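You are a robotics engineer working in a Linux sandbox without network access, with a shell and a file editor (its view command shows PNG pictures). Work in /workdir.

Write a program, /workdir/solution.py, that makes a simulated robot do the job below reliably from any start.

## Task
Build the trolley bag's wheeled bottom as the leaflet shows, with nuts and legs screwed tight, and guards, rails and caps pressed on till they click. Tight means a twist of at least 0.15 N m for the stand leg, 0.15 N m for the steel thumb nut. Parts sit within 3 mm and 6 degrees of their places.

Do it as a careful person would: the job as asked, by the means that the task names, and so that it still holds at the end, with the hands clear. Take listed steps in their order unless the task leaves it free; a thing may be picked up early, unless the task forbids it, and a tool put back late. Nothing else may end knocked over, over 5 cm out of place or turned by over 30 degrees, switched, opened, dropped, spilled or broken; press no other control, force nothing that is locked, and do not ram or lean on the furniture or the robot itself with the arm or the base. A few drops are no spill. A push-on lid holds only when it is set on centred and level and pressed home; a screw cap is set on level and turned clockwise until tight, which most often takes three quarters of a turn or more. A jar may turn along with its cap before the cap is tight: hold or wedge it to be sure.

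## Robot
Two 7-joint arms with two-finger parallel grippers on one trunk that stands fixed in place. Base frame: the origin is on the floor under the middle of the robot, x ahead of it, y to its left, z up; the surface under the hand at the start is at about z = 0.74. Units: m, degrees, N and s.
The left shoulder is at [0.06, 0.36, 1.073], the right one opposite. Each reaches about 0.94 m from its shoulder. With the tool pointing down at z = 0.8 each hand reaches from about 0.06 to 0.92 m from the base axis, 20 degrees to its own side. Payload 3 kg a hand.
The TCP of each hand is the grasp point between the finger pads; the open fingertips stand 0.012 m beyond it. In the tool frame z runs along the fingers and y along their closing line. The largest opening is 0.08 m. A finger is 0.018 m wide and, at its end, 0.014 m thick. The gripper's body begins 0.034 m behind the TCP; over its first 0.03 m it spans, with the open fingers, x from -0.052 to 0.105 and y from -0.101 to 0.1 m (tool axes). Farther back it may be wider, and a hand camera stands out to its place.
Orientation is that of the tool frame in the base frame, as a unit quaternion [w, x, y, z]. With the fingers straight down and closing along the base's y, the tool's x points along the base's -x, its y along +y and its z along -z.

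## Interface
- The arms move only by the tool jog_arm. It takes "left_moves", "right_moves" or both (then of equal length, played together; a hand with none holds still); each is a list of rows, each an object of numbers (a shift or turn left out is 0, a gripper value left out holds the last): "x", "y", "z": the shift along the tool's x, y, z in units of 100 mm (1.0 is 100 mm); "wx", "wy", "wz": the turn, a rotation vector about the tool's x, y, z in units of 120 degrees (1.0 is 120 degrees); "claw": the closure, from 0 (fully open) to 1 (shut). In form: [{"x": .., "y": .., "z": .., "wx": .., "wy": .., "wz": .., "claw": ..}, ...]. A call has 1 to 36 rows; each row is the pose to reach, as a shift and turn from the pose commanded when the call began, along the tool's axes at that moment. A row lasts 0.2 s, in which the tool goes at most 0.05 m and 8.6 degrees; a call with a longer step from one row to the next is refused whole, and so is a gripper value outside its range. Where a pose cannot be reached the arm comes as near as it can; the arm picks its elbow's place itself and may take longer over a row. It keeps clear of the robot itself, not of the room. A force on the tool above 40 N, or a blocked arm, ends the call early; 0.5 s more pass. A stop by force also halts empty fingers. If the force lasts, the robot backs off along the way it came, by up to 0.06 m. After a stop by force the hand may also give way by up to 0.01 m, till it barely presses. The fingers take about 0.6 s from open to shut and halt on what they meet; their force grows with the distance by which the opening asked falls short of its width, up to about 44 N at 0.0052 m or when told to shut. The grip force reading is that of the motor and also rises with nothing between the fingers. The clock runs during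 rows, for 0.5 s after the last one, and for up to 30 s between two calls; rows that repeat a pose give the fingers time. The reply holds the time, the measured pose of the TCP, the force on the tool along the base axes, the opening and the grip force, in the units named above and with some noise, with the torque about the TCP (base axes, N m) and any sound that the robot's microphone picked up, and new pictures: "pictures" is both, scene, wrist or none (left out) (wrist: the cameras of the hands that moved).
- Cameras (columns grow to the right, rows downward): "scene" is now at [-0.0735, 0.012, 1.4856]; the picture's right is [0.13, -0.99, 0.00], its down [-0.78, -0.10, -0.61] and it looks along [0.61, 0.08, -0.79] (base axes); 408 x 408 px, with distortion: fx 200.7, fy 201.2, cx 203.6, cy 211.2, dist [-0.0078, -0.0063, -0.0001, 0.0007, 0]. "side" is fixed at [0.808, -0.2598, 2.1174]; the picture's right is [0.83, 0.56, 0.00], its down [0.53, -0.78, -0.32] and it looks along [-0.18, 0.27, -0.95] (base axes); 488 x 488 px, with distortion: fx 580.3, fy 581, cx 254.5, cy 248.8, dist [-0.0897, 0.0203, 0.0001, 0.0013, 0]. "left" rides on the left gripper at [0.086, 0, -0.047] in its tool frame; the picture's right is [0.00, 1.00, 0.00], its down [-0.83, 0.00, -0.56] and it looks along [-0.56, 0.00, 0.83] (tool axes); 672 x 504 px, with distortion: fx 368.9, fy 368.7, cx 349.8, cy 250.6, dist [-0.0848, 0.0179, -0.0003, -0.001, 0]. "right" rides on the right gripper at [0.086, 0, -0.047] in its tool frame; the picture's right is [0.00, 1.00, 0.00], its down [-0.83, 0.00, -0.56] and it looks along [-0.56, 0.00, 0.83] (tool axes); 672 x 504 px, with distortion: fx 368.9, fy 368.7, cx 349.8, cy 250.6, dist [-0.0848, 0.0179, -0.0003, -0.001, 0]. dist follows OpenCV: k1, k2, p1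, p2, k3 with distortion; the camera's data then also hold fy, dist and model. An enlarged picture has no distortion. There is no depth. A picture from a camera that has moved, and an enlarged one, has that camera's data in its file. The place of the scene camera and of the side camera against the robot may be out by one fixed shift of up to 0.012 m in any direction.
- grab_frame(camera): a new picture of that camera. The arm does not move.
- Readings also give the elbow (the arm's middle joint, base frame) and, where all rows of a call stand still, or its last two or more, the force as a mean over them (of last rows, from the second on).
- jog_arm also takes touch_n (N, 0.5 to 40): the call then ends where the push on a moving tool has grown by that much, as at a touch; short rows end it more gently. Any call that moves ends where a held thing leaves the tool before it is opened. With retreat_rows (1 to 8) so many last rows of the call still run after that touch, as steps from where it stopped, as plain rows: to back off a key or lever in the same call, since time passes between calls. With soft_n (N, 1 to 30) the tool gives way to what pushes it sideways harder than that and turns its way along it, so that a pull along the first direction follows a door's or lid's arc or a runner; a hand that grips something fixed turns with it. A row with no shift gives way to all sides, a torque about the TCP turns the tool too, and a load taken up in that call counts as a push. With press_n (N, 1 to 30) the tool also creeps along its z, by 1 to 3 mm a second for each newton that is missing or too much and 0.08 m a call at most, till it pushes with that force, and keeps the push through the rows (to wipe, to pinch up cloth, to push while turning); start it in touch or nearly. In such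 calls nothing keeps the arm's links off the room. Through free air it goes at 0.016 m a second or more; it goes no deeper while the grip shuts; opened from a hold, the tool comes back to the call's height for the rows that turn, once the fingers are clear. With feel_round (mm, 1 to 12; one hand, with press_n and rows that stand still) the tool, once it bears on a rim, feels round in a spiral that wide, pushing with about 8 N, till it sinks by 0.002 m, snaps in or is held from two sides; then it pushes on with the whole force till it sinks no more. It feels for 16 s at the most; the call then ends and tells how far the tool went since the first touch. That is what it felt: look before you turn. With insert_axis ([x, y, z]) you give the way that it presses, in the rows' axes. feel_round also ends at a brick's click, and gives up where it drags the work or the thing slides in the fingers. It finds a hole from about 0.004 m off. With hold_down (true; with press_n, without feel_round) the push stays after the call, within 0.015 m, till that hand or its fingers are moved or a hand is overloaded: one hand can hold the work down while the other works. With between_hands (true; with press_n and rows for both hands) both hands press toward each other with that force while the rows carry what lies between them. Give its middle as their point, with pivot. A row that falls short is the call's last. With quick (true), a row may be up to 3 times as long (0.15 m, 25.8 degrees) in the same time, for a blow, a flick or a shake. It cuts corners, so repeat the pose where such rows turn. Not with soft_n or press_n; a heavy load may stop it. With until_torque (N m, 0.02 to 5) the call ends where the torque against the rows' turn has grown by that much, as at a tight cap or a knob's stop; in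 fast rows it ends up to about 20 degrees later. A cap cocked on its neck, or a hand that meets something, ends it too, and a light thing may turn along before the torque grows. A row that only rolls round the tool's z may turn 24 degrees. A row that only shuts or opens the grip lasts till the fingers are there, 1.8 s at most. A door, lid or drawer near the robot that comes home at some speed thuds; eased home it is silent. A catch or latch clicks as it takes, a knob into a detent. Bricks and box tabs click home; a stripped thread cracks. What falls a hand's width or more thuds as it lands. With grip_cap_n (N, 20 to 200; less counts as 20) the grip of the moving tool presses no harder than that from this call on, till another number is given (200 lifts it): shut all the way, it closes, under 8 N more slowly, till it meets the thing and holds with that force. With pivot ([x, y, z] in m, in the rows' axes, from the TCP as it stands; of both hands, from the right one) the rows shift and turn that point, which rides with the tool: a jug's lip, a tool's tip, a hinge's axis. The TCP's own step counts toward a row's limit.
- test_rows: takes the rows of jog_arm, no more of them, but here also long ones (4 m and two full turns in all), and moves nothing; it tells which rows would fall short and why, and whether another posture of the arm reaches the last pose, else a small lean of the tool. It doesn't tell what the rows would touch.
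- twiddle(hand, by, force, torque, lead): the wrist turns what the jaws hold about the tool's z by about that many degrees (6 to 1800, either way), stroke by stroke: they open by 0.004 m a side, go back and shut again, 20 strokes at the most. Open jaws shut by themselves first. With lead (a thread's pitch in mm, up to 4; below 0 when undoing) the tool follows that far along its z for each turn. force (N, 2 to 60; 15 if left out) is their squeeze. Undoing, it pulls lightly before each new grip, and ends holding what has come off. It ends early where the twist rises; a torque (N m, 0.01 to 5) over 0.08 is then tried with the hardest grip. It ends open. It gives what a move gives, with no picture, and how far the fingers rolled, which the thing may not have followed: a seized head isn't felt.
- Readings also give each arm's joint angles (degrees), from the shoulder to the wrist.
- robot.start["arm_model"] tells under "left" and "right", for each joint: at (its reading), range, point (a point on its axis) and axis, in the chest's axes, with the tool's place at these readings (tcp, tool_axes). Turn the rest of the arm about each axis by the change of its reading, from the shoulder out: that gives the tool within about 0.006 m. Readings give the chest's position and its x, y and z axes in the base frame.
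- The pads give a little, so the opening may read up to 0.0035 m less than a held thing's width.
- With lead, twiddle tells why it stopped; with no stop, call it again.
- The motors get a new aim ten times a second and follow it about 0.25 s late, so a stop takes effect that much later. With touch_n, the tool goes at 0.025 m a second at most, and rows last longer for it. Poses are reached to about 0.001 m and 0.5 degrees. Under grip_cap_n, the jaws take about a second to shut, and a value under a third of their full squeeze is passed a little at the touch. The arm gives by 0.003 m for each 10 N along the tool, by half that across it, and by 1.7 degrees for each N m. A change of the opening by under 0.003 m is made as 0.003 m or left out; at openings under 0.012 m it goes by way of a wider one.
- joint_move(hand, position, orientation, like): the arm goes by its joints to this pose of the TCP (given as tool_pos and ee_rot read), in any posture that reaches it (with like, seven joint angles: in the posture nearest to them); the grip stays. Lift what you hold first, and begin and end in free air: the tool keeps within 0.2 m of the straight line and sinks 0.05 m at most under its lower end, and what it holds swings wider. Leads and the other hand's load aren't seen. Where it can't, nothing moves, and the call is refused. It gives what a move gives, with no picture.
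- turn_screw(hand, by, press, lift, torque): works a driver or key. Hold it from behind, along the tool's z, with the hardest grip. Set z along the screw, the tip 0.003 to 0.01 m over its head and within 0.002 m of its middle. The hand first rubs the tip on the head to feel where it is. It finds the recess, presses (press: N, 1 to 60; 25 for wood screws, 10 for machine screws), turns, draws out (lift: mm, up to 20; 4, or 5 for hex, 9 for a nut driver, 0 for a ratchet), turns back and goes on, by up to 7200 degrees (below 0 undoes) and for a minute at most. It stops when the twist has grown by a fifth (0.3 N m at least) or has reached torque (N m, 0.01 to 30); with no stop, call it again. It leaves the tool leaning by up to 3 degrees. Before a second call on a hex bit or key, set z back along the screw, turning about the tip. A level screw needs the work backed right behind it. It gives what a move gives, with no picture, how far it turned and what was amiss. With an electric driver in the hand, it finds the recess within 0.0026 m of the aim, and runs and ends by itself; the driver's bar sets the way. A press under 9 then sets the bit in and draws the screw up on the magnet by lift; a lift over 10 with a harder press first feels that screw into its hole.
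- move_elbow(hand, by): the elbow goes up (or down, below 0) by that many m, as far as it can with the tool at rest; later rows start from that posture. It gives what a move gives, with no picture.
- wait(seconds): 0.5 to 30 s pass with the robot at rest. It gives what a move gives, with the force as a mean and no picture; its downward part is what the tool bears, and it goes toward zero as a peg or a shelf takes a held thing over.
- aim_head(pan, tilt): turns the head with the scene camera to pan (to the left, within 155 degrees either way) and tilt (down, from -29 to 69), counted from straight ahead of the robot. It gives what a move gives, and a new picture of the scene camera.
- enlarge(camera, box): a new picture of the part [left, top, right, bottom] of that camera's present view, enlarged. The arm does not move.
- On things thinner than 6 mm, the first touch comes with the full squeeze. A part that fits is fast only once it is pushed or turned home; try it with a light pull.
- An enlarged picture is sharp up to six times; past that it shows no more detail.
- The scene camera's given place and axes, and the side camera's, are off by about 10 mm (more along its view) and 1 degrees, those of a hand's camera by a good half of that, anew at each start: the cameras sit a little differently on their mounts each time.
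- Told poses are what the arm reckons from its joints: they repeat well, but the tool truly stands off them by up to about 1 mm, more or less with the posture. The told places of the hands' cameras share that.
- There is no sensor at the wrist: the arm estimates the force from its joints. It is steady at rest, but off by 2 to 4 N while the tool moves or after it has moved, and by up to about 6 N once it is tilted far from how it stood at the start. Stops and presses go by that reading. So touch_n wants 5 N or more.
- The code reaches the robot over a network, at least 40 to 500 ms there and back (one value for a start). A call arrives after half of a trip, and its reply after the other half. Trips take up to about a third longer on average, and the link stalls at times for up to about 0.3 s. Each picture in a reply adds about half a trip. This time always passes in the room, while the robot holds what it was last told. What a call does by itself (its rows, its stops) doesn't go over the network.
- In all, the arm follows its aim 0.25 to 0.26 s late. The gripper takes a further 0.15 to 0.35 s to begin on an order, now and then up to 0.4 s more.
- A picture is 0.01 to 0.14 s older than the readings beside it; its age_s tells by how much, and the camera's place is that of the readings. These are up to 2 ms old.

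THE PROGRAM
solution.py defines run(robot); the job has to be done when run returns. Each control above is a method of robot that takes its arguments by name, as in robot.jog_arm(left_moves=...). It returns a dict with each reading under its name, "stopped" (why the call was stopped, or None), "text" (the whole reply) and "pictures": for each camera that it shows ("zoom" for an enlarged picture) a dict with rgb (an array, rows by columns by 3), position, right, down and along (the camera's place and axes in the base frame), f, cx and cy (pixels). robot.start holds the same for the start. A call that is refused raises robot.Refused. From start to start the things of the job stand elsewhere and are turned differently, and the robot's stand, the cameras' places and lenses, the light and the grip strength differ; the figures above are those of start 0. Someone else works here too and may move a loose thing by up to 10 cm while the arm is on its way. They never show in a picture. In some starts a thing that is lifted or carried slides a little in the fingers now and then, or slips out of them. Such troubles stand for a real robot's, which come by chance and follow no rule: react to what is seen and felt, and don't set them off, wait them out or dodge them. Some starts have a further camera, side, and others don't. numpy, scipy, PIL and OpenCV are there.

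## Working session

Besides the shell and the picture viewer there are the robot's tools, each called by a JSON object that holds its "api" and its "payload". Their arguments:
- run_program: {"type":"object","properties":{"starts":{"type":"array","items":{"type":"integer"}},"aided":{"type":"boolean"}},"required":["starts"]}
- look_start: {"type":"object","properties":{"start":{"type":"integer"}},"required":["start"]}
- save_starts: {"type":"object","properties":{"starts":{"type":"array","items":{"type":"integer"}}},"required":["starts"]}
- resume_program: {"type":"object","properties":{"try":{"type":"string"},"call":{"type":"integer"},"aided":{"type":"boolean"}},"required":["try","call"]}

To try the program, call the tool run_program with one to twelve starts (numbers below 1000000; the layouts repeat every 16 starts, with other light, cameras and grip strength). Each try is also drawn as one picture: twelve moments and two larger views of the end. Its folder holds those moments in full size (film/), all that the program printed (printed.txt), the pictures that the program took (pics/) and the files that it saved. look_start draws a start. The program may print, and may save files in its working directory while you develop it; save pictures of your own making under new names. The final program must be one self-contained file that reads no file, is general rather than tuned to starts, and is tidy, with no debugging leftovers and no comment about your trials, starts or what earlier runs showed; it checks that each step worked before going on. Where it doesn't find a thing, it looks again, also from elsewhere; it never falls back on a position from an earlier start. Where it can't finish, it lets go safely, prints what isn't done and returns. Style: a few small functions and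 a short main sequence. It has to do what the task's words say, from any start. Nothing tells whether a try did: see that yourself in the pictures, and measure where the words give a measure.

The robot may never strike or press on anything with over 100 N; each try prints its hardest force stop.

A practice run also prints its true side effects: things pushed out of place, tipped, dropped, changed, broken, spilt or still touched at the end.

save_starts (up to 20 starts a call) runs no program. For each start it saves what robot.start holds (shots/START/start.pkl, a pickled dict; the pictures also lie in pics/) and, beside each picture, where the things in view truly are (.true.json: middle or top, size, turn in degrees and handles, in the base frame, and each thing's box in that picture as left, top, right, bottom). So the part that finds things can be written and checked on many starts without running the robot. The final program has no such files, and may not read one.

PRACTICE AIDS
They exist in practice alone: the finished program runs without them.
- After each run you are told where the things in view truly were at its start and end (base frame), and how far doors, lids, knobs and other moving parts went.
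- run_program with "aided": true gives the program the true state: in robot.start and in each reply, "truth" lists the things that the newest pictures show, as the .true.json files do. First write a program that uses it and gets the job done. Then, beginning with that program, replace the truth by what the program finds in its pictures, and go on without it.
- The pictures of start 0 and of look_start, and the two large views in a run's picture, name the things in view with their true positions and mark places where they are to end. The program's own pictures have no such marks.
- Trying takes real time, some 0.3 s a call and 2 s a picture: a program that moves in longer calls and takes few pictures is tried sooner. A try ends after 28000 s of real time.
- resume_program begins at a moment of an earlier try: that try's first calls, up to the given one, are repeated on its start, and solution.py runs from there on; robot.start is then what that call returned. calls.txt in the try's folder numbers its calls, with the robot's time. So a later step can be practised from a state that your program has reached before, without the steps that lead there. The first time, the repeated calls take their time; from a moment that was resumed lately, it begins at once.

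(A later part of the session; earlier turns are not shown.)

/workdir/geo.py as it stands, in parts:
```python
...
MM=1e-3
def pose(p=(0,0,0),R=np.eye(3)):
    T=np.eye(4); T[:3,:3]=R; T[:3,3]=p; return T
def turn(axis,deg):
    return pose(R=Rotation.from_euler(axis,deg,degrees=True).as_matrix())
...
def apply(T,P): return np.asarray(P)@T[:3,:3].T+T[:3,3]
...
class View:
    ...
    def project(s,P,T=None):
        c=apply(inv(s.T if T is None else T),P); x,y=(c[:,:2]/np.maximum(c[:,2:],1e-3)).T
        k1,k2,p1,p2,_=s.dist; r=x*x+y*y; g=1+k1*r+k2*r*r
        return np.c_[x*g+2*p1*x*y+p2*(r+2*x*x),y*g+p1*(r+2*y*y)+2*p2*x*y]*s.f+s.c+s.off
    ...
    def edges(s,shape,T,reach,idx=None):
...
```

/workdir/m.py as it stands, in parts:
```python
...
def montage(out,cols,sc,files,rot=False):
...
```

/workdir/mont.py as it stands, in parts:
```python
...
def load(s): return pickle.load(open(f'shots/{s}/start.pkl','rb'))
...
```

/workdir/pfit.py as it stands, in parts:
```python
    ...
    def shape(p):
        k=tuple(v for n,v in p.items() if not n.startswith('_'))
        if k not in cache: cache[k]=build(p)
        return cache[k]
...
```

```bash
cd /workdir && cat geo.py && cat cal3.py && cat m.py
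```

```text
import cv2
import numpy as np
from scipy.spatial import ConvexHull
from scipy.spatial.transform import Rotation
from scipy.optimize import least_squares
MM=1e-3
def pose(p=(0,0,0),R=np.eye(3)):
    T=np.eye(4); T[:3,:3]=R; T[:3,3]=p; return T
def turn(axis,deg):
    return pose(R=Rotation.from_euler(axis,deg,degrees=True).as_matrix())
def twist(v):
    return pose(v[:3],Rotation.from_rotvec(v[3:6]).as_matrix())
def apply(T,P): return np.asarray(P)@T[:3,:3].T+T[:3,3]
inv=np.linalg.inv
def ring(x,y,z,r,n=24):
    a=np.arange(n)*2*np.pi/n
    return np.c_[x+r*np.cos(a),y+r*np.sin(a),np.full(n,z)]
def oblong(lx,ly,r,z,x=0,y=0):
    a=np.radians(np.add.outer(np.arange(4)*90,np.linspace(0,90,6))).ravel()
    sx,sy=np.repeat([1,-1,-1,1],6),np.repeat([1,1,-1,-1],6)
    return np.c_[x+sx*(lx/2-r)+r*np.cos(a),y+sy*(ly/2-r)+r*np.sin(a),np.full(24,z)]
def lathe(profile,x=0,y=0): return np.vstack([ring(x,y,z,r) for r,z in profile])
def slab(lx,ly,r,z0,z1,x=0,y=0): return np.vstack([oblong(lx,ly,r,z,x,y) for z in (z0,z1)])
class Shape:
    def __init__(s,solids,holes=(),step=2.5):
        s.planes=[]; rows=[]
        for k,pts in enumerate(solids):
            h=ConvexHull(np.asarray(pts,float)*MM)
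            s.planes.append(np.unique(h.equations.round(7),axis=0))
            for f,near in enumerate(h.neighbors):
                for j,g in enumerate(near):
                    n1,n2=h.equations[[f,g],:3]
                    if f<g and n1@n2<0.9999:
                        a,b=h.points[np.delete(h.simplices[f],j)]
                        L=np.linalg.norm(b-a); m=max(1,round(L/step/MM))
                        rows+=[np.r_[a+(b-a)*(i+.5)/m,(b-a)/L,n1,n2,k] for i in range(m)]
        for x,y,z,r,up in holes:
            for p in ring(0,0,0,1.,16):
                rows.append(np.r_[(p*r*0.995+[x,y,z])*MM,-p[1],p[0],0,0,0,up,0,0,up,-1])
        rows=np.array(rows)
        s.pts,s.dirs,s.n1,s.n2,s.owner=rows[:,:3],rows[:,3:6],rows[:,6:9],rows[:,9:12],rows[:,12]
        s.crease=(np.sum(s.n1*s.n2,1)<0.8)|(s.owner<0)
    def hides(s,P,eye,grow=-1e-4):
        out=np.zeros(len(P),bool)
        for eq in s.planes:
            d0=P@eq[:,:3].T+eq[:,3]-grow; d1=eq[:,:3]@eye+eq[:,3]-grow
            t=d0/(d0-d1+1e-12)
            lo=np.where(d0>d1,t,0).max(1); hi=np.where(d0<d1,t,1).min(1)
            out|=np.maximum(lo,0)<np.minimum(hi,1)
        return out
    def visible(s,eye):
        v=eye-s.pts
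        f1,f2=np.sum(v*s.n1,1)>0,np.sum(v*s.n2,1)>0
        i=np.flatnonzero((f1!=f2)|(f1&s.crease))
        return i[~s.hides(s.pts[i],eye)]
class View:
    def __init__(s,pic):
        s.pic=pic
        s.rgb=pic['rgb']; s.img=cv2.GaussianBlur(np.sqrt(pic['rgb'].astype(np.float32)+10),(0,0),0.7)
        s.told=pose(pic['position'],Rotation.from_matrix(np.c_[pic['right'],pic['down'],pic['along']]).as_matrix())
        s.T=s.told
        s.f=np.array([pic['f'],pic.get('fy',pic['f'])]); s.c=np.array([pic['cx'],pic['cy']]); s.dist=pic.get('dist',np.zeros(5))
        s.off=0
    def project(s,P,T=None):
        c=apply(inv(s.T if T is None else T),P); x,y=(c[:,:2]/np.maximum(c[:,2:],1e-3)).T
        k1,k2,p1,p2,_=s.dist; r=x*x+y*y; g=1+k1*r+k2*r*r
        return np.c_[x*g+2*p1*x*y+p2*(r+2*x*x),y*g+p1*(r+2*y*y)+2*p2*x*y]*s.f+s.c+s.off
    def ray(s,uv):
        K=np.array([[s.f[0],0,s.c[0]],[0,s.f[1],s.c[1]],[0,0,1]])
        x=cv2.undistortPoints(np.array(uv,float).reshape(-1,1,2),K,np.array(s.dist,float))[:,0]
        return np.c_[x,np.ones(len(x))]@s.T[:3,:3].T
    def on(s,uv,z):
        d=s.ray(uv); return s.T[:3,3]+d*((z-s.T[2,3])/d[:,2:])
    def edges(s,shape,T,reach,idx=None):
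        i=shape.visible(apply(inv(T),s.T[:3,3])) if idx is None else idx
        P=apply(T,shape.pts[i]); uv=s.project(P)
        t=s.project(apply(T,shape.pts[i]+1e-4*shape.dirs[i]))-uv
        n=np.c_[-t[:,1],t[:,0]]/(np.linalg.norm(t,axis=1)[:,None]+1e-12)
        h,w=s.img.shape[:2]
        ok=(uv>2).all(1)&(uv<[w-3,h-3]).all(1)
        i,uv,n=i[ok],uv[ok],n[ok]
        if not len(i): return i,uv,n,np.zeros(0)
        k=np.arange(-reach-1,reach+1.01,0.5)
        q=(uv[:,None]+k[None,:,None]*n[:,None]).astype(np.float32)
        line=cv2.remap(s.img,q[...,0],q[...,1],cv2.INTER_CUBIC,borderMode=cv2.BORDER_REPLICATE)
        g=np.linalg.norm(line[:,2:]-line[:,:-2],axis=2)
        peak=(g[:,1:-1]>=g[:,2:])&(g[:,1:-1]>g[:,:-2])
        j=np.argmax(peak*g[:,1:-1]*np.exp(-(k[2:-2]/reach)**2),1)+1
        a,b,c=(g[np.arange(len(i)),j+d] for d in (-1,0,1))
        off=k[j+1]+0.25*(a-c)/np.minimum(a-2*b+c,-1e-6)
        return i,uv+off[:,None].clip(-reach,reach)*n,n,b*peak.any(1)
def draw(v,items,sc=2,crop=None,gain=1.0):
    im=cv2.resize((255*(v.rgb[...,::-1]/255.)**(1/gain)).astype(np.uint8),None,fx=sc,fy=sc,interpolation=cv2.INTER_CUBIC)
    allp=[]
    for sh,T in items:
        i=sh.visible(apply(inv(T),v.T[:3,3])); uv=(v.project(apply(T,sh.pts[i]))+0.5)*sc-0.5
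        allp.append(uv)
        for p in uv:
            if abs(p).max()<1e4: cv2.circle(im,(int(p[0]*16),int(p[1]*16)),14,(0,255,255),-1,cv2.LINE_AA,4)
    if crop is not None:
        a=np.vstack(allp); lo=np.maximum(a.min(0)-crop,0).astype(int); hi=(a.max(0)+crop).astype(int)
        im=im[lo[1]:hi[1],lo[0]:hi[0]]
    return im
from pfit import *
from m import montage
import sys,glob,os
D='runs/003_start0/'
cal=pickle.load(open('cal2b.pkl','rb'))
def V(n):
    v=View(pickle.load(open(D+n+'.pkl','rb'))); v.T=v.told@twist(cal[n[0]][4:]); v.k=max(1,v.f[0]/700); v.name=n; return v
def box(x0,x1,y0,y1,z0,z1): return np.array([[x,y,z] for x in(x0,x1) for y in(y0,y1) for z in(z0,z1)])
def cradle(p):
    so=[slab(p['lx'],p['ly'],p['r'],0,p['t'])]
    for s in(-1,1):
        so.append(np.array([[u*x,s*y,z] for u in(-1,1) for y in(p['y0'],p['y1']) for x,z in((p['wx'],p['t']),(p['wx1'],p['z1']))]))
        for u in(-1,1):
            so.append(np.array([[u*x,s*y,z] for y in(p['y0'],p['y1']) for x,z in((p['sx'],p['z1']),(p['wx1'],p['z1']),(p['wx2'],p['z2']),(p['sx2'],p['z2']),(p['sx'],p['z3']))]))
        so.append(lathe([(p['pr'],p['z2']),(p['pr'],p['h']-2),(p['pr']-1.2,p['h'])],-s*p['px'],s*p['py']))
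    return Shape(so,[(s*p['hx'],0,p['t'],p['hr'],1) for s in(-1,1)])
def guard(p):
    return Shape([slab(p['lx'],p['ly'],p['r'],0,p['t'])[slab(p['lx'],p['ly'],p['r'],0,p['t'])[:,1]*s>0].tolist()+box(-p['lx']/2,p['lx']/2,s*p['wy'],s*p['wy'],0,p['t']).tolist() for s in(-1,1)]+[box(s*p['wx'],s*p['lx']/2,-p['wy'],p['wy'],0,p['t']) for s in(-1,1)],[(-s*p['px'],s*p['py'],p['t'],p['hr'],1) for s in(-1,1)])
def plate(p):
    return Shape([slab(p['lx'],p['ly'],p['r'],0,p['t'])],[(u*p['px'],s*p['py'],p['t'],p['hr'],1) for s in(-1,1) for u in(-1,1)])
def rail(p): return Shape([slab(p['lx'],p['ly'],p['r'],0,p['t'])])
def handle(p):
    so=[box(-p['bx'],p['bx'],-p['bw'],p['bw'],p['b0'],p['h'])]
    for s in(-1,1):
        so.append(slab(p['fl'],p['ly'],p['r'],0,p['t'],s*p['fx']))
        so.append(np.array([[s*x,y,z] for y in(-p['bw'],p['bw']) for x,z in((p['bx'],p['h']),(p['bx']-3,p['b0']),(p['ax'],p['t']),(p['ax']-7,0.5))]))
    return Shape(so,[(s*p['hx'],0,p['t'],p['hr'],1) for s in(-1,1)])
def disc(p): return Shape([lathe([(p['r']-p['c0'],0),(p['r'],p['c0']+.01),(p['r'],p['h']-p['cz']),(p['r']-p['c'],p['h'])])],[(0,0,p['h'],p['hr'],1)] if 'hr' in p else [])
def leg(p): return Shape([lathe([(p['r'],0),(p['r'],p['h1'])]),lathe([(p['r2'],p['h1']),(p['r2'],p['h']-p['c']),(p['r2']-.3*p['c'],p['h']-.3*p['c']),(p['r2']-p['c'],p['h'])])],[(0,0,0,p['hr'],-1)])
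def wheel(p):
    return Shape([lathe([(r,s*z) for s in(-1,1) for r,z in((p['r'],p['w0']),(p['r1'],p['w1']),(p['r2'],p['w']))]),lathe([(p['ra'],-p['la']),(p['ra'],p['la'])])],[(0,0,s*p['w'],p['hr'],s) for s in(-1,1)])
J={
'cradle':(cradle,dict(lx=128,ly=52,r=10,t=4,wx=24,wx1=19,wx2=18,y0=12.5,y1=22.5,z1=29,z2=41,z3=37,sx=4.5,sx2=8,pr=2.7,h=49,px=12.5,py=18,hx=50,hr=4.8),(665,420,748,0,0,0),'Lp0_z0 Lp2_z0 Lp3_z0 Lp0 Lp2 Lp3 Lp4'),
'guard':(guard,dict(lx=72,ly=52,r=8,t=9,px=13,py=18,wx=28,wy=12.5,hr=3.2),(532,420,748,0,0,0),'Lp0_z2 Lp2_z2 Lp0 Lp1 Lp2 Lp3 Lp4'),
'plate':(plate,dict(lx=134,ly=58,r=8,t=4,px=45,py=18,hr=3.7),(695,-135,756,0,0,90),'Rp0_z0 Rp2_z4 Rp3_z2 Rp0 Rp3 Rp2'),
'rail':(rail,dict(lx=122,ly=14,r=6,t=14),(576,-135,748,0,0,90),'Rp0_z1 Rp2_z3 Rp3_z1 Rp0 Rp3 Rp2'),
'handle':(handle,dict(bx=28,bw=10,b0=21,h=28,fl=26,ly=24,r=5,t=4,fx=54,ax=42,hx=54,hr=4.7),(519,-135,748,0,0,90),'Rp0_z2 Rp2_z2 Rp3_z0 Rp0 Rp3 Rp2 Rp1'),
'collar':(disc,dict(r=18,h=9,c0=0.5,c=1.2,cz=1.2,hr=4.6),(415,386,748,0,0,0),'Lp1_z0 Lp1 Lp0 Lp3 Lp4'),
'nut':(disc,dict(r=12.7,h=12,c0=0.5,c=1,cz=1,hr=4.2),(426,-203,748,0,0,0),'Rp1_z1 Rp2_z1 Rp1 Rp2 Rp3'),
'cap':(disc,dict(r=9,h=15,c0=0.2,c=2,cz=3),(470,-88,748,0,0,0),'Rp1_z0 Rp2_z0 Rp2_z2 Rp0_z2 Rp1 Rp2 Rp3 Rp0'),
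'leg':(leg,dict(r=13.8,h1=44,r2=13,h=52,c=3,hr=4.2),(521+26*.3256,306+26*.9455,762.5,92,0,-19),'Lp1_z1 Lp3_z2 Lp4_z2 Lp1 Lp3 Lp2 Lp0'),
'wheel':(wheel,dict(r=27,w0=4,r1=25.5,w1=8,r2=22,w=11,ra=3.7,la=22,hr=17.5),(600,332,776,90,0,0),'Lp0_z1 Lp2_z1 Lp3_z1 Lp4_z1 Lp0 Lp2 Lp3'),
}
if __name__=='__main__':
  ims=[]
  for name in sys.argv[1:]:
    build,par,x,ns=J[name]; vs=[V(n) for n in ns.split()]
    T0=pose(np.array(x[:3])*MM)@turn('xyz',x[3:])
    for i in range(6): par[f'_o{i}']=0
    for v in vs: par['_u'+v.name]=par['_v'+v.name]=0
    def place(p):
        for v in vs: v.off=np.array([p['_u'+v.name],p['_v'+v.name]])*v.f[0]/250*0.2
        return [(v,T0@six(p,'o')) for v in vs]
    pf=[f'_o{i}' for i in range(3)]
    print(name)
    par,sh=pfit(build,par,pf,vs,place,[10,8,6,5,4],verbose=False)
    pf+=[f'_o{i}' for i in ((3,4) if name in('leg','wheel') else (5,))]+[k for k in par if k[:2] in('_u','_v')]
    par,sh=pfit(build,par,pf,vs,place,[4,3,3],verbose=False)
    par,sh=pfit(build,par,pf+[k for k in par if k[0]!='_'],vs,place,[4,3,3,2,2,2],verbose=False)
    print(' '.join(f'{k}={v:.1f}' for k,v in par.items() if k[:2] not in('_u','_v')))
    ims+=[cv2.resize(draw(v,[(sh,T)],1,None,1.5),None,fx=.75,fy=.75,interpolation=cv2.INTER_AREA) for v,T in place(par)[:2]]
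  montage('v/a.png',4,1,ims)
import cv2,sys,numpy as np,glob,os
# usage: m.py out cols scale files...
def montage(out,cols,sc,files,rot=False):
    ims=[]
    for f in files:
        im=cv2.imread(f) if isinstance(f,str) else f
        if rot: im=im[::-1,::-1]
        im=cv2.resize(im,None,fx=sc,fy=sc,interpolation=cv2.INTER_AREA if sc<1 else cv2.INTER_CUBIC).copy()
        if isinstance(f,str): cv2.putText(im,os.path.basename(f)[:-4],(4,16),0,0.5,(0,255,255),1)
        ims.append(im)
    H=max(i.shape[0] for i in ims);W=max(i.shape[1] for i in ims)
    ims=[cv2.copyMakeBorder(i,0,H-i.shape[0],0,W-i.shape[1],0) for i in ims]
    while len(ims)%cols: ims.append(ims[0]*0)
    cv2.imwrite(out,np.vstack([np.hstack(ims[i:i+cols]) for i in range(0,len(ims),cols)]))
if __name__=='__main__':
    montage(sys.argv[1],int(sys.argv[2]),float(sys.argv[3]),sys.argv[4:])
```

View /workdir/start0/pics/000_scene.png

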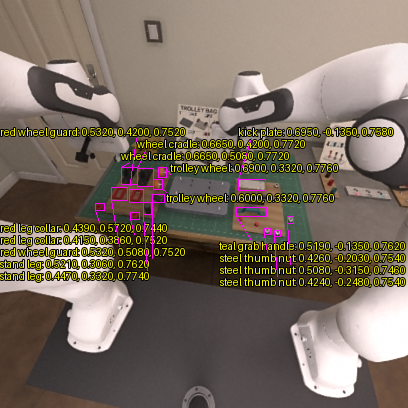

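```bash
cd /workdir && ls runs/008_start0 runs/006_start0 runs/007_start0 && python3 m.py v/a.png 2 1 runs/008_start0/h0.png runs/008_start0/h1.png runs/008_start0/h2.png runs/006_start0/f80.png
```

```text
runs/006_start0:
c0.pkl
c0.png
c1.pkl
c1.png
c2.pkl
c2.png
c3.pkl
c3.png
c4.pkl
c4.png
c5.pkl
c5.png
calls.txt
f0.pkl
f0.png
f40.pkl
f40.png
f80.pkl
f80.png
film
film.png
n0.pkl
n0.png
n1.pkl
n1.png
n2.pkl
n2.png
n3.pkl
n3.png
n40.pkl
n40.png
n41.pkl
n41.png
n42.pkl
n42.png
pics
printed.txt
pushed.pkl
pushed.png
solution.py

runs/007_start0:
c3.pkl
c3.png
c4.pkl
c4.png
c5.pkl
c5.png
calls.txt
film
film.png
n2.pkl
n2.png
n3.pkl
n3.png
n4.pkl
n4.png
pics
printed.txt
solution.py

runs/008_start0:
calls.txt
film
film.png
h0.pkl
h0.png
h1.pkl
h1.png
h2.pkl
h2.png
j.pkl
pics
printed.txt
solution.py
```

View /workdir/v/a.png

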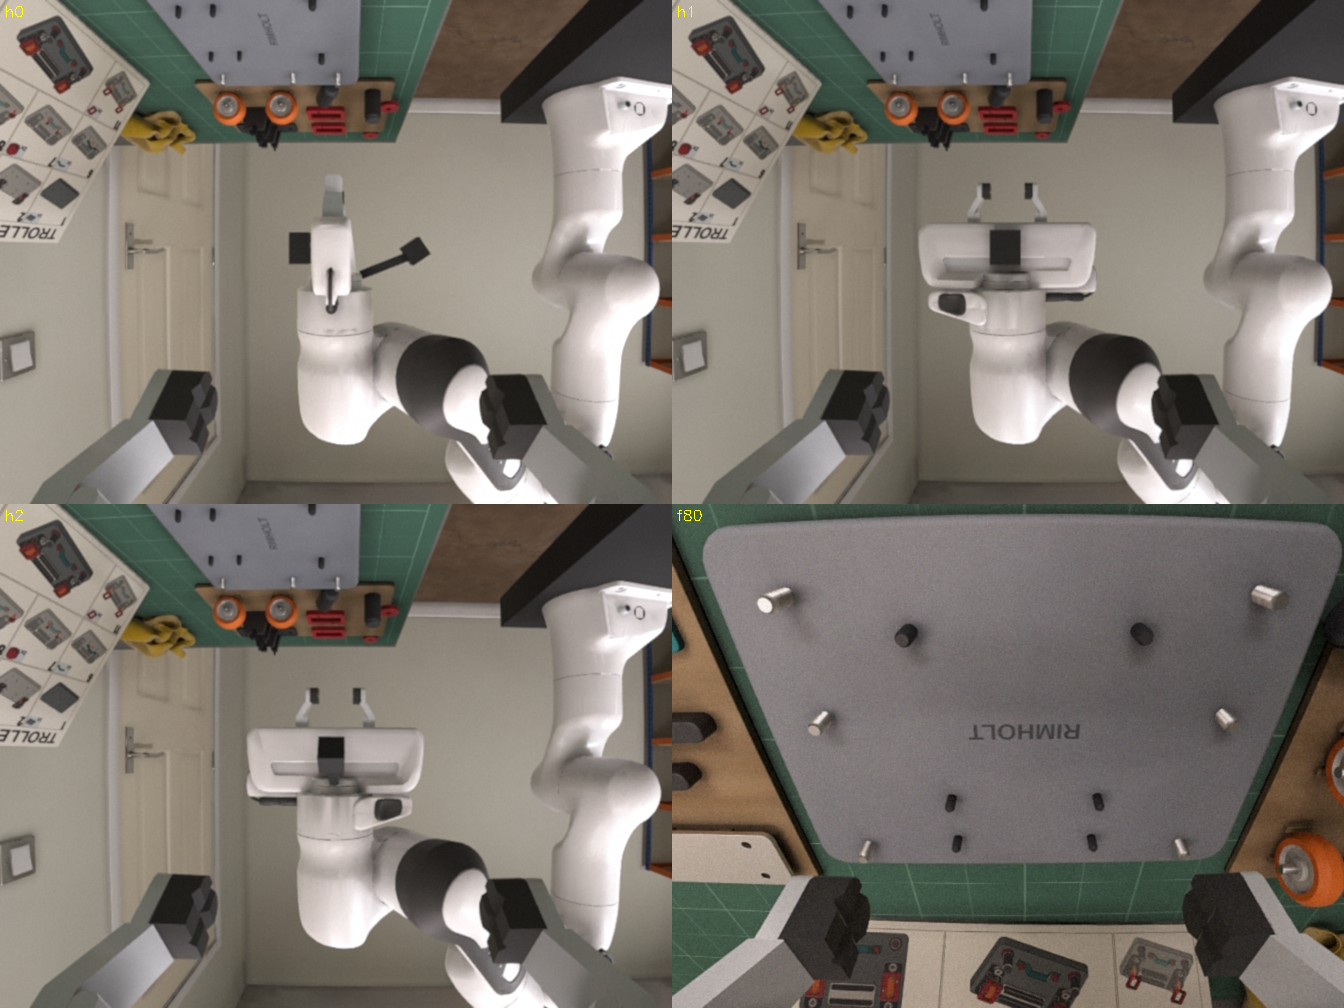

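```bash
cd /workdir && cat runs/008_start0/solution.py | tail -25 && cat > t1.py <<'E'
from geo import *
import pickle
from m import montage
ims=[]
for n,ax in(('h0',0),('h1',1)):
    p=pickle.load(open(f'runs/008_start0/{n}.pkl','rb')); v=View(p)
    print(p.keys(), p.get('tool'))
    yaw={'h0':0,'h1':-90}[n]
    T=pose((0.5,0.15,0.95))@turn('z',yaw)@pose(R=np.diag([-1.,1,-1]))
    u,w=np.meshgrid(np.arange(-130,130,0.4),np.arange(-150,30,0.4))
    P=np.zeros(u.shape+(3,)); P[...,ax]=u*MM; P[...,2]=w*MM
    q=v.project(apply(T,P.reshape(-1,3))).reshape(u.shape+(2,)).astype(np.float32)
    im=cv2.remap(p['rgb'][...,::-1],q[...,0],q[...,1],cv2.INTER_CUBIC).copy()
    for a in range(-120,130,20):
        x=int((a+130)/.4); cv2.line(im,(x,0),(x,449),(0,255,255) if a==0 else (255,160,0),1); cv2.putText(im,str(a),(x+2,12),0,.35,(0,0,255))
    for a in range(-140,30,20):
        y=int((a+150)/.4); cv2.line(im,(0,y),(649,y),(0,255,255) if a==0 else (255,160,0),1); cv2.putText(im,str(a),(2,y-2),0,.35,(0,0,255))
    ims.append(im)
montage('v/a.png',2,1,ims)
E
python3 t1.py
```

```text
def zoom_box(pic,T,half):
    v=np.array(T)-pic['position']; z=v@pic['along']
    u=pic['cx']+pic['f']*(v@pic['right'])/z; w=pic['cy']+pic['f']*(v@pic['down'])/z
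    h=half*pic['f']/z
    return [max(0,int(u-h*4/3)),max(0,int(w-h)),min(672,int(u+h*4/3)),min(504,int(w+h))]
def run(robot):
    st={'last':robot.start}
    L=Arm(robot,'left',st); R=Arm(robot,'right',st)
    def rep(A,tag,r=None):
        r=r or st['last']; st['last']=r; s=A.side
        extra=[l[:150] for l in r['text'].split('\n') if not l.startswith(('left','right','chest','head','time'))]
        print(tag,r['time_s'],r[s+'_tool_pos'],'yaw',round(float(np.degrees(np.arctan2(-A.pose()[1][1,0],-A.pose()[1][0,0]))),1),r[s+'_contact_force'],r[s+'_wrist_torque'][2],r[s+'_grip_width'],extra)
    def shot(A,n):
        p=robot.grab_frame(camera=A.side)['pictures'][A.side]; p['tool']=A.pose(); p['w']=st['last'][A.side+'_grip_width']; save(n,p)
    def to(A,p,Q=DOWN,**k): A.go(p,Q,**k); return A.go(p,Q)
    def jog(A,rows,**k):
        st['last']=robot.jog_arm(**{A.side+'_moves':rows},**k); return st['last']
    BL=np.array([0.5779,0.1198,0.7672]); BR=np.array([0.5763,0.1224,0.7662])
    to(L,[0.5,0.15,0.95],rz(0)@DOWN)
    for i,(d,yaw) in enumerate(((0.42,90),)):
        p,Q=view_pose([0.48,0.15,1.02],d,yaw,-56); to(R,p,Q); shot(R,'h0'); rep(R,'a')
    to(L,[0.5,0.15,0.95],rz(-90)@DOWN,claw=0.5); shot(R,'h1')
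    to(L,[0.5,0.15,0.95],rz(90)@DOWN); shot(R,'h2')
    r=robot.test_rows(left_moves=[{'x':-2},{'x':-6},{'wz':2}]); print(r)
    pickle.dump(st['last']['left_joint angles'],open('j.pkl','wb'))
dict_keys(['position', 'right', 'down', 'along', 'f', 'cx', 'cy', 'fy', 'dist', 'model', 'age_s', 'rgb', 'tool', 'w']) (array([ 0.4808, -0.183 ,  1.0624]), array([[-0.00398712, -0.99996397, -0.00749386],
       [-0.55875895, -0.00398712,  0.82932053],
       [-0.82932053,  0.00749386, -0.55872292]]))
dict_keys(['position', 'right', 'down', 'along', 'f', 'cx', 'cy', 'fy', 'dist', 'model', 'age_s', 'rgb', 'tool', 'w']) (array([ 0.4807, -0.1829,  1.0623]), array([[-0.00398712, -0.99996397, -0.00749386],
       [-0.55875895, -0.00398712,  0.82932053],
       [-0.82932053,  0.00749386, -0.55872292]]))
```

View /workdir/v/a.png

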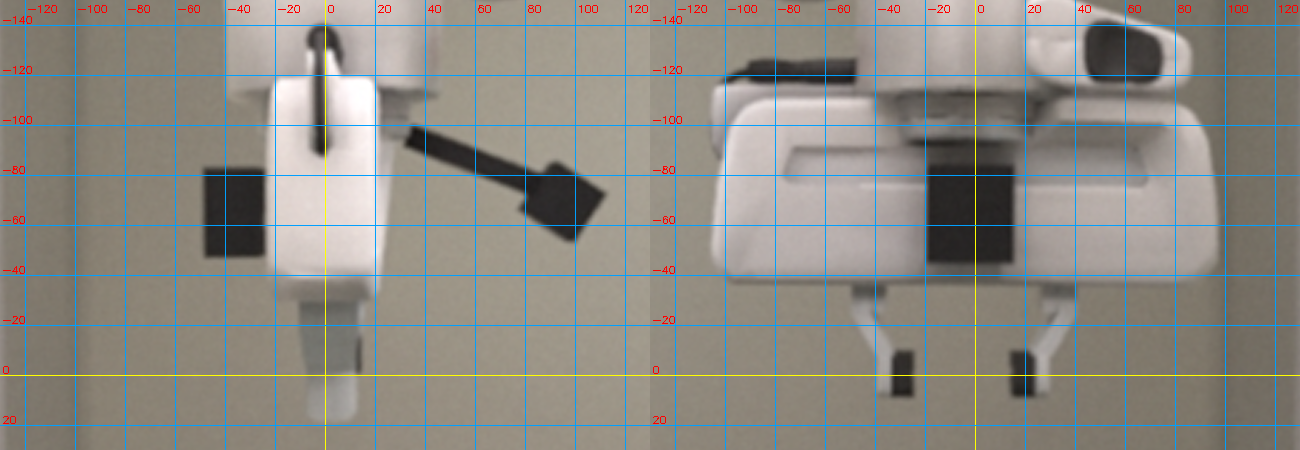

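```bash
cd /workdir
cat runs/008_start0/printed.txt | cut -c1-1500; python3 m.py v/a.png 2 1 data/s8_R1.png data/s8_R0.png data/s13_L0.png data/s13_L1.png 2>/dev/null || ls data | head; cat col.py | head -40
```

```text
a 8.2 [0.4808, -0.183, 1.0624] yaw 89.6 [0.0, 1.0, -0.6] -0.24 0.0799 []
{'stopped': None, 'text': 'every row is in reach', 'every row is in reach': '', 'pictures': {}}
s0_B.pkl
s0_L0.pkl
s0_L1.pkl
s0_R0.pkl
s0_R1.pkl
s10_B.pkl
s10_L0.pkl
s10_L1.pkl
s10_R0.pkl
s10_R1.pkl
from geo import *
import pickle,json
def chroma(rgb): 
    l=np.log(rgb.astype(float)+6); return np.stack([l[...,0]-l[...,1],l[...,2]-l[...,1],l.mean(-1)],-1)
S={}
for s in range(16):
    th=json.load(open(f'shots/{s}/pics/000_scene.true.json'))['things']
    t=[x for x in th if x['name']=='kick plate'][0]['centre']; B=np.array([t[0]-.118,t[1]+.256,0])
    for n in ('L0','L1','R0','R1'):
        v=View(pickle.load(open(f'data/s{s}_{n}.pkl','rb'))); c=chroma(cv2.GaussianBlur(v.rgb,(0,0),1))
        m=(c[...,0]<-0.2)&(c[...,1]<0.1); mat=np.median(c[m],0)
        def at(P,k):
            u=v.project(np.array([P])).round().astype(int)[0]
            if 5<u[0]<667 and 5<u[1]<360: S.setdefault(k,[]).append(c[u[1],u[0]]-mat)
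        S.setdefault('mat',[]).append(mat)
        sg=1 if n[0]=='L' else -1
        at(B+[0.01,sg*0.125,.766],'base'); at(B+[0.06,0.24 if sg>0 else -0.36,.748],'board')
        for x in th:
            p=np.array(x['centre']); p[2]=x['foot_top_z'][1]; k=x['name']
            if 'collar' in k or 'nut' in k: p[0]+=0.010 if 'collar' in k else 0.008
            if 'cradle' in k: p[2]=0.752
            if 'guard' in k: p[:2]+=0.019*np.array([np.cos(np.radians(x['yaw'])),np.sin(np.radians(x['yaw']))])
            at(p,k)
for k,a in S.items(): print(k.ljust(18),len(a),*np.percentile(a,[10,50,90],axis=0).T.round(2))
```

```bash
cd /workdir && cat > t2.py <<'E'
import pickle,sys,cv2
from m import montage
ims=[]
for n in sys.argv[1:]:
    im=pickle.load(open(f'data/{n}.pkl','rb'))['rgb'][...,::-1].copy(); cv2.putText(im,n,(4,16),0,.5,(0,255,255)); ims.append(im)
montage('v/a.png',2,1,ims)
E
python3 t2.py s8_R1 s4_R0 s13_L0 s13_L1; python3 - <<'E'
import json
for s in range(16):
    th=json.load(open(f'/workdir/shots/{s}/pics/000_scene.true.json'))['things']
    t=[x for x in th if x['name']=='kick plate'][0]['centre']; print(s,round(t[0]-.118,3),round(t[1]+.256,3),end=' | ')
print(th[0])
E
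```

```text
0 0.577 0.121 | 1 0.627 -0.079 | 2 0.527 0.021 | 3 0.627 0.021 | 4 0.627 -0.079 | 5 0.577 0.121 | 6 0.727 0.121 | 7 0.627 0.121 | 8 0.627 0.071 | 9 0.477 0.071 | 10 0.527 0.021 | 11 0.578 -0.078 | 12 0.627 0.021 | 13 0.627 -0.029 | 14 0.527 -0.079 | 15 0.627 0.021 | {'name': 'wheel cradle', 'centre': [0.777, 0.425, 0.772], 'size': [0.052, 0.128, 0.049], 'yaw': 130.0, 'tilt': 0, 'foot_top_z': [0.748, 0.797], 'box': [118, 156, 138, 174]}
```

View /workdir/v/a.png

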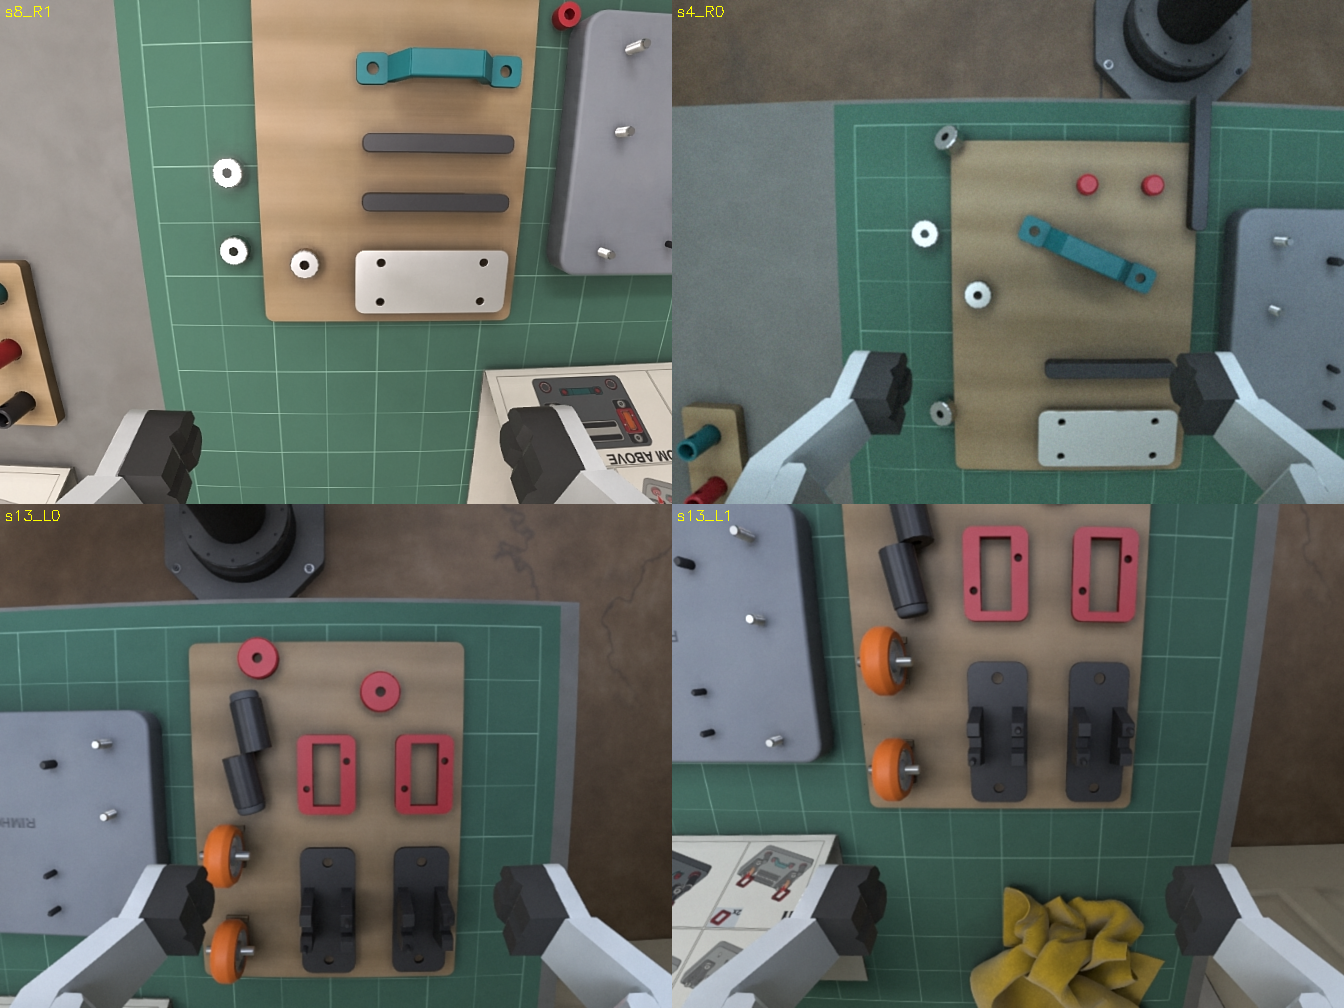

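```bash
mkdir -p /workdir/src && cd /workdir/src && cat > a_geometry.py <<'E'
"""Builds the wheeled bottom of a trolley bag with two arms.

Every part is a small model of convex solids. The hand cameras find a part by its colour and
outline and measure it by its edges; a planner picks the arm and grasp, and sets the part down
on the way where it has to be turned over or passed on. Lengths are in m unless marked as mm.
"""
from dataclasses import dataclass
from itertools import product

import cv2
import numpy as np
from numpy.linalg import inv, norm
from scipy.spatial import ConvexHull
from scipy.spatial.transform import Rotation

MM = 0.001
TABLE = 0.74


# ---------------------------------------------------------------- geometry

def shift(x=0.0, y=0.0, z=0.0):
    T = np.eye(4)
    T[:3, 3] = x, y, z
    return T


def twist(v):
    """The pose given by a shift v[:3] and a rotation vector v[3:]."""
    T = shift(*v[:3])
    T[:3, :3] = cv2.Rodrigues(np.array(v[3:], float))[0]
    return T


def untwist(T):
    return np.r_[T[:3, 3], Rotation.from_matrix(T[:3, :3]).as_rotvec()]


def turn(axis, degrees):
    return twist(np.eye(6)[3 + "xyz".index(axis)] * np.radians(degrees))


def about(point, T):
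    """The motion T, made about a point instead of the origin."""
    return shift(*point) @ T @ shift(*-np.asarray(point))


def apply(T, points):
    return np.asarray(points) @ T[:3, :3].T + T[:3, 3]


def angle(a, b):
    return np.degrees(np.arctan2(norm(np.cross(a, b)), np.dot(a, b)))


def ring(r, z, x=0, y=0, n=32):
    a = np.arange(n) * 2 * np.pi / n
    return np.c_[x + r * np.cos(a), y + r * np.sin(a), np.full(n, z)]


def lathe(*profile, x=0, y=0, n=32):
    return np.vstack([ring(r, z, x, y, n) for r, z in profile])


def slab(length, width, r, z0, z1, x=0):
    """A plate with rounded corners."""
    a = np.radians(np.add.outer(np.arange(4) * 90, np.linspace(0, 90, 6))).ravel()
    u = x + np.repeat([1, -1, -1, 1], 6) * (length / 2 - r) + r * np.cos(a)
    v = np.repeat([1, 1, -1, -1], 6) * (width / 2 - r) + r * np.sin(a)
    return np.vstack([np.c_[u, v, np.full(24, z)] for z in (z0, z1)])


def prism(profile, y0, y1):
    return np.array([(x, y, z) for x, z in profile for y in (y0, y1)], float)


def box(x0, x1, y0, y1, z0, z1):
    return prism(product((x0, x1), (z0, z1)), y0, y1)


def pin(x, y, r, z0, z1):
    return lathe((r, z0), (r, z1 - 1), (r - 0.8, z1), x=x, y=y, n=16)


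def paired(*solids):
    """The solids together with their copies half a turn about z."""
    return [s * (k, k, 1) for s in solids for k in (1, -1)]


class Shape:
    """Convex solids and round holes (x, y, z, radius, facing), all in mm, with points along their edges."""

    def __init__(self, solids, holes=(), step=2.5):
        hulls = [ConvexHull(np.asarray(s, float) * MM) for s in solids]
        self.solids = [h.points[h.vertices] for h in hulls]
        self.planes = [np.unique(h.equations.round(7), axis=0) for h in hulls]
        self.corners = np.vstack(self.solids)
        self.middle = (self.corners.min(0) + self.corners.max(0)) / 2
        rows = np.array([row for h in hulls for row in self.edge_points(h, step * MM)])
        rows = rows[~self.seams(rows[:, :3], rows[:, 6:9], rows[:, 9:])]
        rims = [np.r_[(p * r + (x, y, z)) * MM, np.cross((0, 0, 1), p) * r * MM * np.pi / 8, 0, 0, up, 0, 0, up]
                for x, y, z, r, up in holes for p in ring(1, 0, n=16)]
        self.points, self.spans, self.left, self.right = np.split(np.vstack([rows, *rims]), 4, axis=1)
        self.sharp = (np.sum(self.left * self.right, 1) < 0.8) | (np.arange(len(self.points)) >= len(rows))

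    @staticmethod
    def edge_points(hull, step):
        """Rows of a point, the piece of edge it stands for, and the normals of the two faces there."""
        for face, neighbours in enumerate(hull.neighbors):
            for k, other in enumerate(neighbours):
                left, right = hull.equations[[face, other], :3]
                if face < other and left @ right < 0.9999:
                    a, b = hull.points[np.delete(hull.simplices[face], k)]
                    n = max(1, round(norm(b - a) / step))
                    yield from (np.r_[a + (b - a) * (i + 0.5) / n, (b - a) / n, left, right] for i in range(n))

    def holds(self, points):
        return np.any([(points @ p[:, :3].T + p[:, 3]).max(1) < 0 for p in self.planes], axis=0)

    def seams(self, points, left, right):
        """Which edge points lie where two solids join without a crease."""
        across = 0.3 * MM * (left - right)
        return (self.holds(points + across) | self.holds(points - across)) & ~self.holds(
            points + 0.3 * MM * (left + right))

    def hides(self, points, eye, grow=-0.1 * MM):
        hidden = np.zeros(len(points), bool)
        for p in self.planes:
            near, far = points @ p[:, :3].T + p[:, 3] - grow, p[:, :3] @ eye + p[:, 3] - grow
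            t = near / (near - far + 1e-12)
            hidden |= np.where(near > far, t, 0).max(1).clip(0) < np.where(near < far, t, 1).min(1).clip(None, 1)
        return hidden

    def visible(self, eye):
        """The indices of the outline and crease points that show from the eye."""
        sight = eye - self.points
        left, right = np.sum(sight * self.left, 1) > 0, np.sum(sight * self.right, 1) > 0
        i = np.flatnonzero((left != right) | (left & self.sharp))
        return i[~self.hides(self.points[i], eye)]

E
cat > b_parts.py <<'E'

# ---------------------------------------------------------------- the kit (mm)

SIGNS = list(product((1, -1), repeat=2))
LEG_STUDS = [(-76, 108), (-76, -108)]
CRADLE_STUDS = [(x, y) for y in (108, -108) for x in (87, -13)]
HANDLE_PINS = [(-58, 54), (-58, -54)]
RAIL_PINS = [(x, y) for x in (80, 44) for y in (45, -45)]
BASE_HEIGHT, BOARD_HEIGHT = 26.5 * MM, 8 * MM

BASE = Shape([np.vstack([slab(211, 289.3, 18, -22, -2), slab(208, 286.3, 16.5, -2, 0)])]
             + [pin(x, y, 4, 0, 19) for x, y in LEG_STUDS] + [pin(x, y, 4, 0, 14.3) for x, y in CRADLE_STUDS]
             + [pin(x, y, 3.7, 0, 14) for x, y in HANDLE_PINS] + [pin(x, y, 2.7, 0, 12) for x, y in RAIL_PINS], step=4)

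HORN = [(4.6, 29.1), (19.8, 29.1), (17.5, 40.4), (7.1, 40.4), (4.6, 36.4)]
CRADLE = Shape([slab(128, 52, 10, 0, 4)] + paired(
    prism([(-26, 4), (26, 4), (19.8, 29.1), (-19.8, 29.1)], 12.5, 22.5), prism(HORN, 12.5, 22.5),
    prism(HORN, -22.5, -12.5), pin(-12.5, 18, 2.7, 40.4, 48.5)), [(x, 0, 4, 4.7, 1) for x in (50, -50)])
NUT = Shape([lathe((12.3, 0), (12.3, 12))], [(0, 0, 12, 4.2, 1), (0, 0, 0, 4.2, -1)])
PLATE = Shape([slab(134, 58, 8, 0, 4)], [(45 * a, 18 * b, 4, 3.7, 1) for a, b in SIGNS])
RAIL = Shape([slab(123, 14, 5.8, 0, 12.5)], [(x, 0, 0, 3, -1) for x in (45, -45)])
HANDLE = Shape([box(-28, 28, -9.7, 9.7, 19.6, 27.2)] + paired(
    slab(26, 24, 5, 0, 4.3, x=54), prism([(28, 27.2), (25, 19.6), (42.4, 4.3), (35.4, 0.5)], -9.7, 9.7)),
    [(x, 0, 4.3, 4.7, 1) for x in (54, -54)])
CAP = Shape([lathe((9.4, 0), (9.4, 9.9), (7.1, 12.5))], [(0, 0, 0, 4, -1)])
COLLAR = Shape([lathe((18, 0), (18, 7.3), (16.5, 8.8))], [(0, 0, 8.8, 4.6, 1), (0, 0, 0, 4.6, -1)])
LEG = Shape([lathe((13.8, 0), (13.8, 44.2)), lathe((12.5, 44.2), (12.5, 49.5), (11.7, 51.5), (9.7, 52.3))],
            [(0, 0, 0, 4.3, -1)])
WHEEL = Shape([lathe(*[(r, k * z) for k in (1, -1) for r, z in ((27, 4.7), (25.9, 6.8), (23.2, 10.4))]),
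               lathe((3.3, -22), (3.3, 22), n=16)], [(0, 0, 10.4 * k, 18, k) for k in (1, -1)])
GUARD = Shape(paired(slab(72, 52, 8, 0, 8.5).clip((-36, 12.5, 0)), box(28.3, 36, -12.5, 12.5, 0, 8.5)),
              [(-12.5 * k, 18 * k, z, 3, up) for k in (1, -1) for z, up in ((8.5, 1), (0, -1))])


@dataclass(eq=False)
class Kind:
    name: str
    shape: Shape
    colour: str
    rests: tuple
    round: bool = False


KINDS = {k.name: k for k in (
    Kind("cradle", CRADLE, "dark", (0, 90, 180)),
    Kind("nut", NUT, "grey", (0, 90), True),
    Kind("plate", PLATE, "grey", (0,)),
    Kind("rail", RAIL, "dark", (0, 90, 180)),
    Kind("handle", HANDLE, "teal", (0, 90)),
    Kind("cap", CAP, "red", (0, 90, 180), True),
    Kind("collar", COLLAR, "red", (0, 90, 180), True),
    Kind("leg", LEG, "dark", (0, 90, 180), True),
    Kind("wheel", WHEEL, "orange", (90, 30), True),
    Kind("guard", GUARD, "red", (0, 180)))}
SHELL = Kind("base", BASE, "neutral", (0,))

E
python3 - <<'E'
import time
t=time.time()
exec(open('a_geometry.py').read()+open('b_parts.py').read())
print(time.time()-t,[(k,len(v.shape.points)) for k,v in KINDS.items()],len(BASE.points))
E
cd /workdir; cat > t3.py <<'E'
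import pickle,cv2,numpy as np
from m import montage
ims=[]
for n in ['s8_R1','s4_R0','s13_L0','s6_R1','s9_L0','s11_R0','s2_L1','s14_R0','s7_L0']:
    rgb=pickle.load(open(f'data/{n}.pkl','rb'))['rgb']
    l=np.log(cv2.GaussianBlur(rgb.astype(np.float32),(0,0),1.0)+6); c=np.stack([l[...,0]-l[...,1],l[...,2]-l[...,1],l.mean(-1)],-1)
    m=(c[...,0]<-0.2)&(c[...,1]<0.1); mat=np.median(c[m],0); c-=mat; print(n,mat)
    P=np.array([(0,0),(.51,-.06),(.35,.17),(1.2,.23),(.95,-.42),(-.25,.2),(.5,-.8)])
    lab=np.argmin(((c[...,None,:2]-P)**2).sum(-1),-1)
    col=np.array([(0,120,0),(90,140,190),(200,200,200),(0,0,255),(0,140,255),(200,200,0),(0,255,255)],np.uint8)[lab]
    g=lab==2; col[g]=np.clip(128+c[g][:,2:]*150,0,255)
    ims.append(col)
montage('v/a.png',3,.75,ims)
E
python3 t3.py
```

```text
0.42453432083129883 [('cradle', 940), ('nut', 256), ('plate', 408), ('rail', 376), ('handle', 544), ('cap', 272), ('collar', 256), ('leg', 912), ('wheel', 1056), ('guard', 464)] 2222
s8_R1 [-0.3323102  -0.15345383  4.6921096 ]
s4_R0 [-0.47086954 -0.09550524  4.4856358 ]
s13_L0 [-0.4005561  -0.06490564  4.4153743 ]
s6_R1 [-0.31121254 -0.17644024  4.1587176 ]
s9_L0 [-0.36135983 -0.14007998  4.193429  ]
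s11_R0 [-0.3701718  -0.12480283  4.3225822 ]
s2_L1 [-0.41150665 -0.09251642  4.3318896 ]
s14_R0 [-0.419477   -0.12510681  4.46352   ]
s7_L0 [-0.36221647 -0.12115002  4.4524493 ]
```

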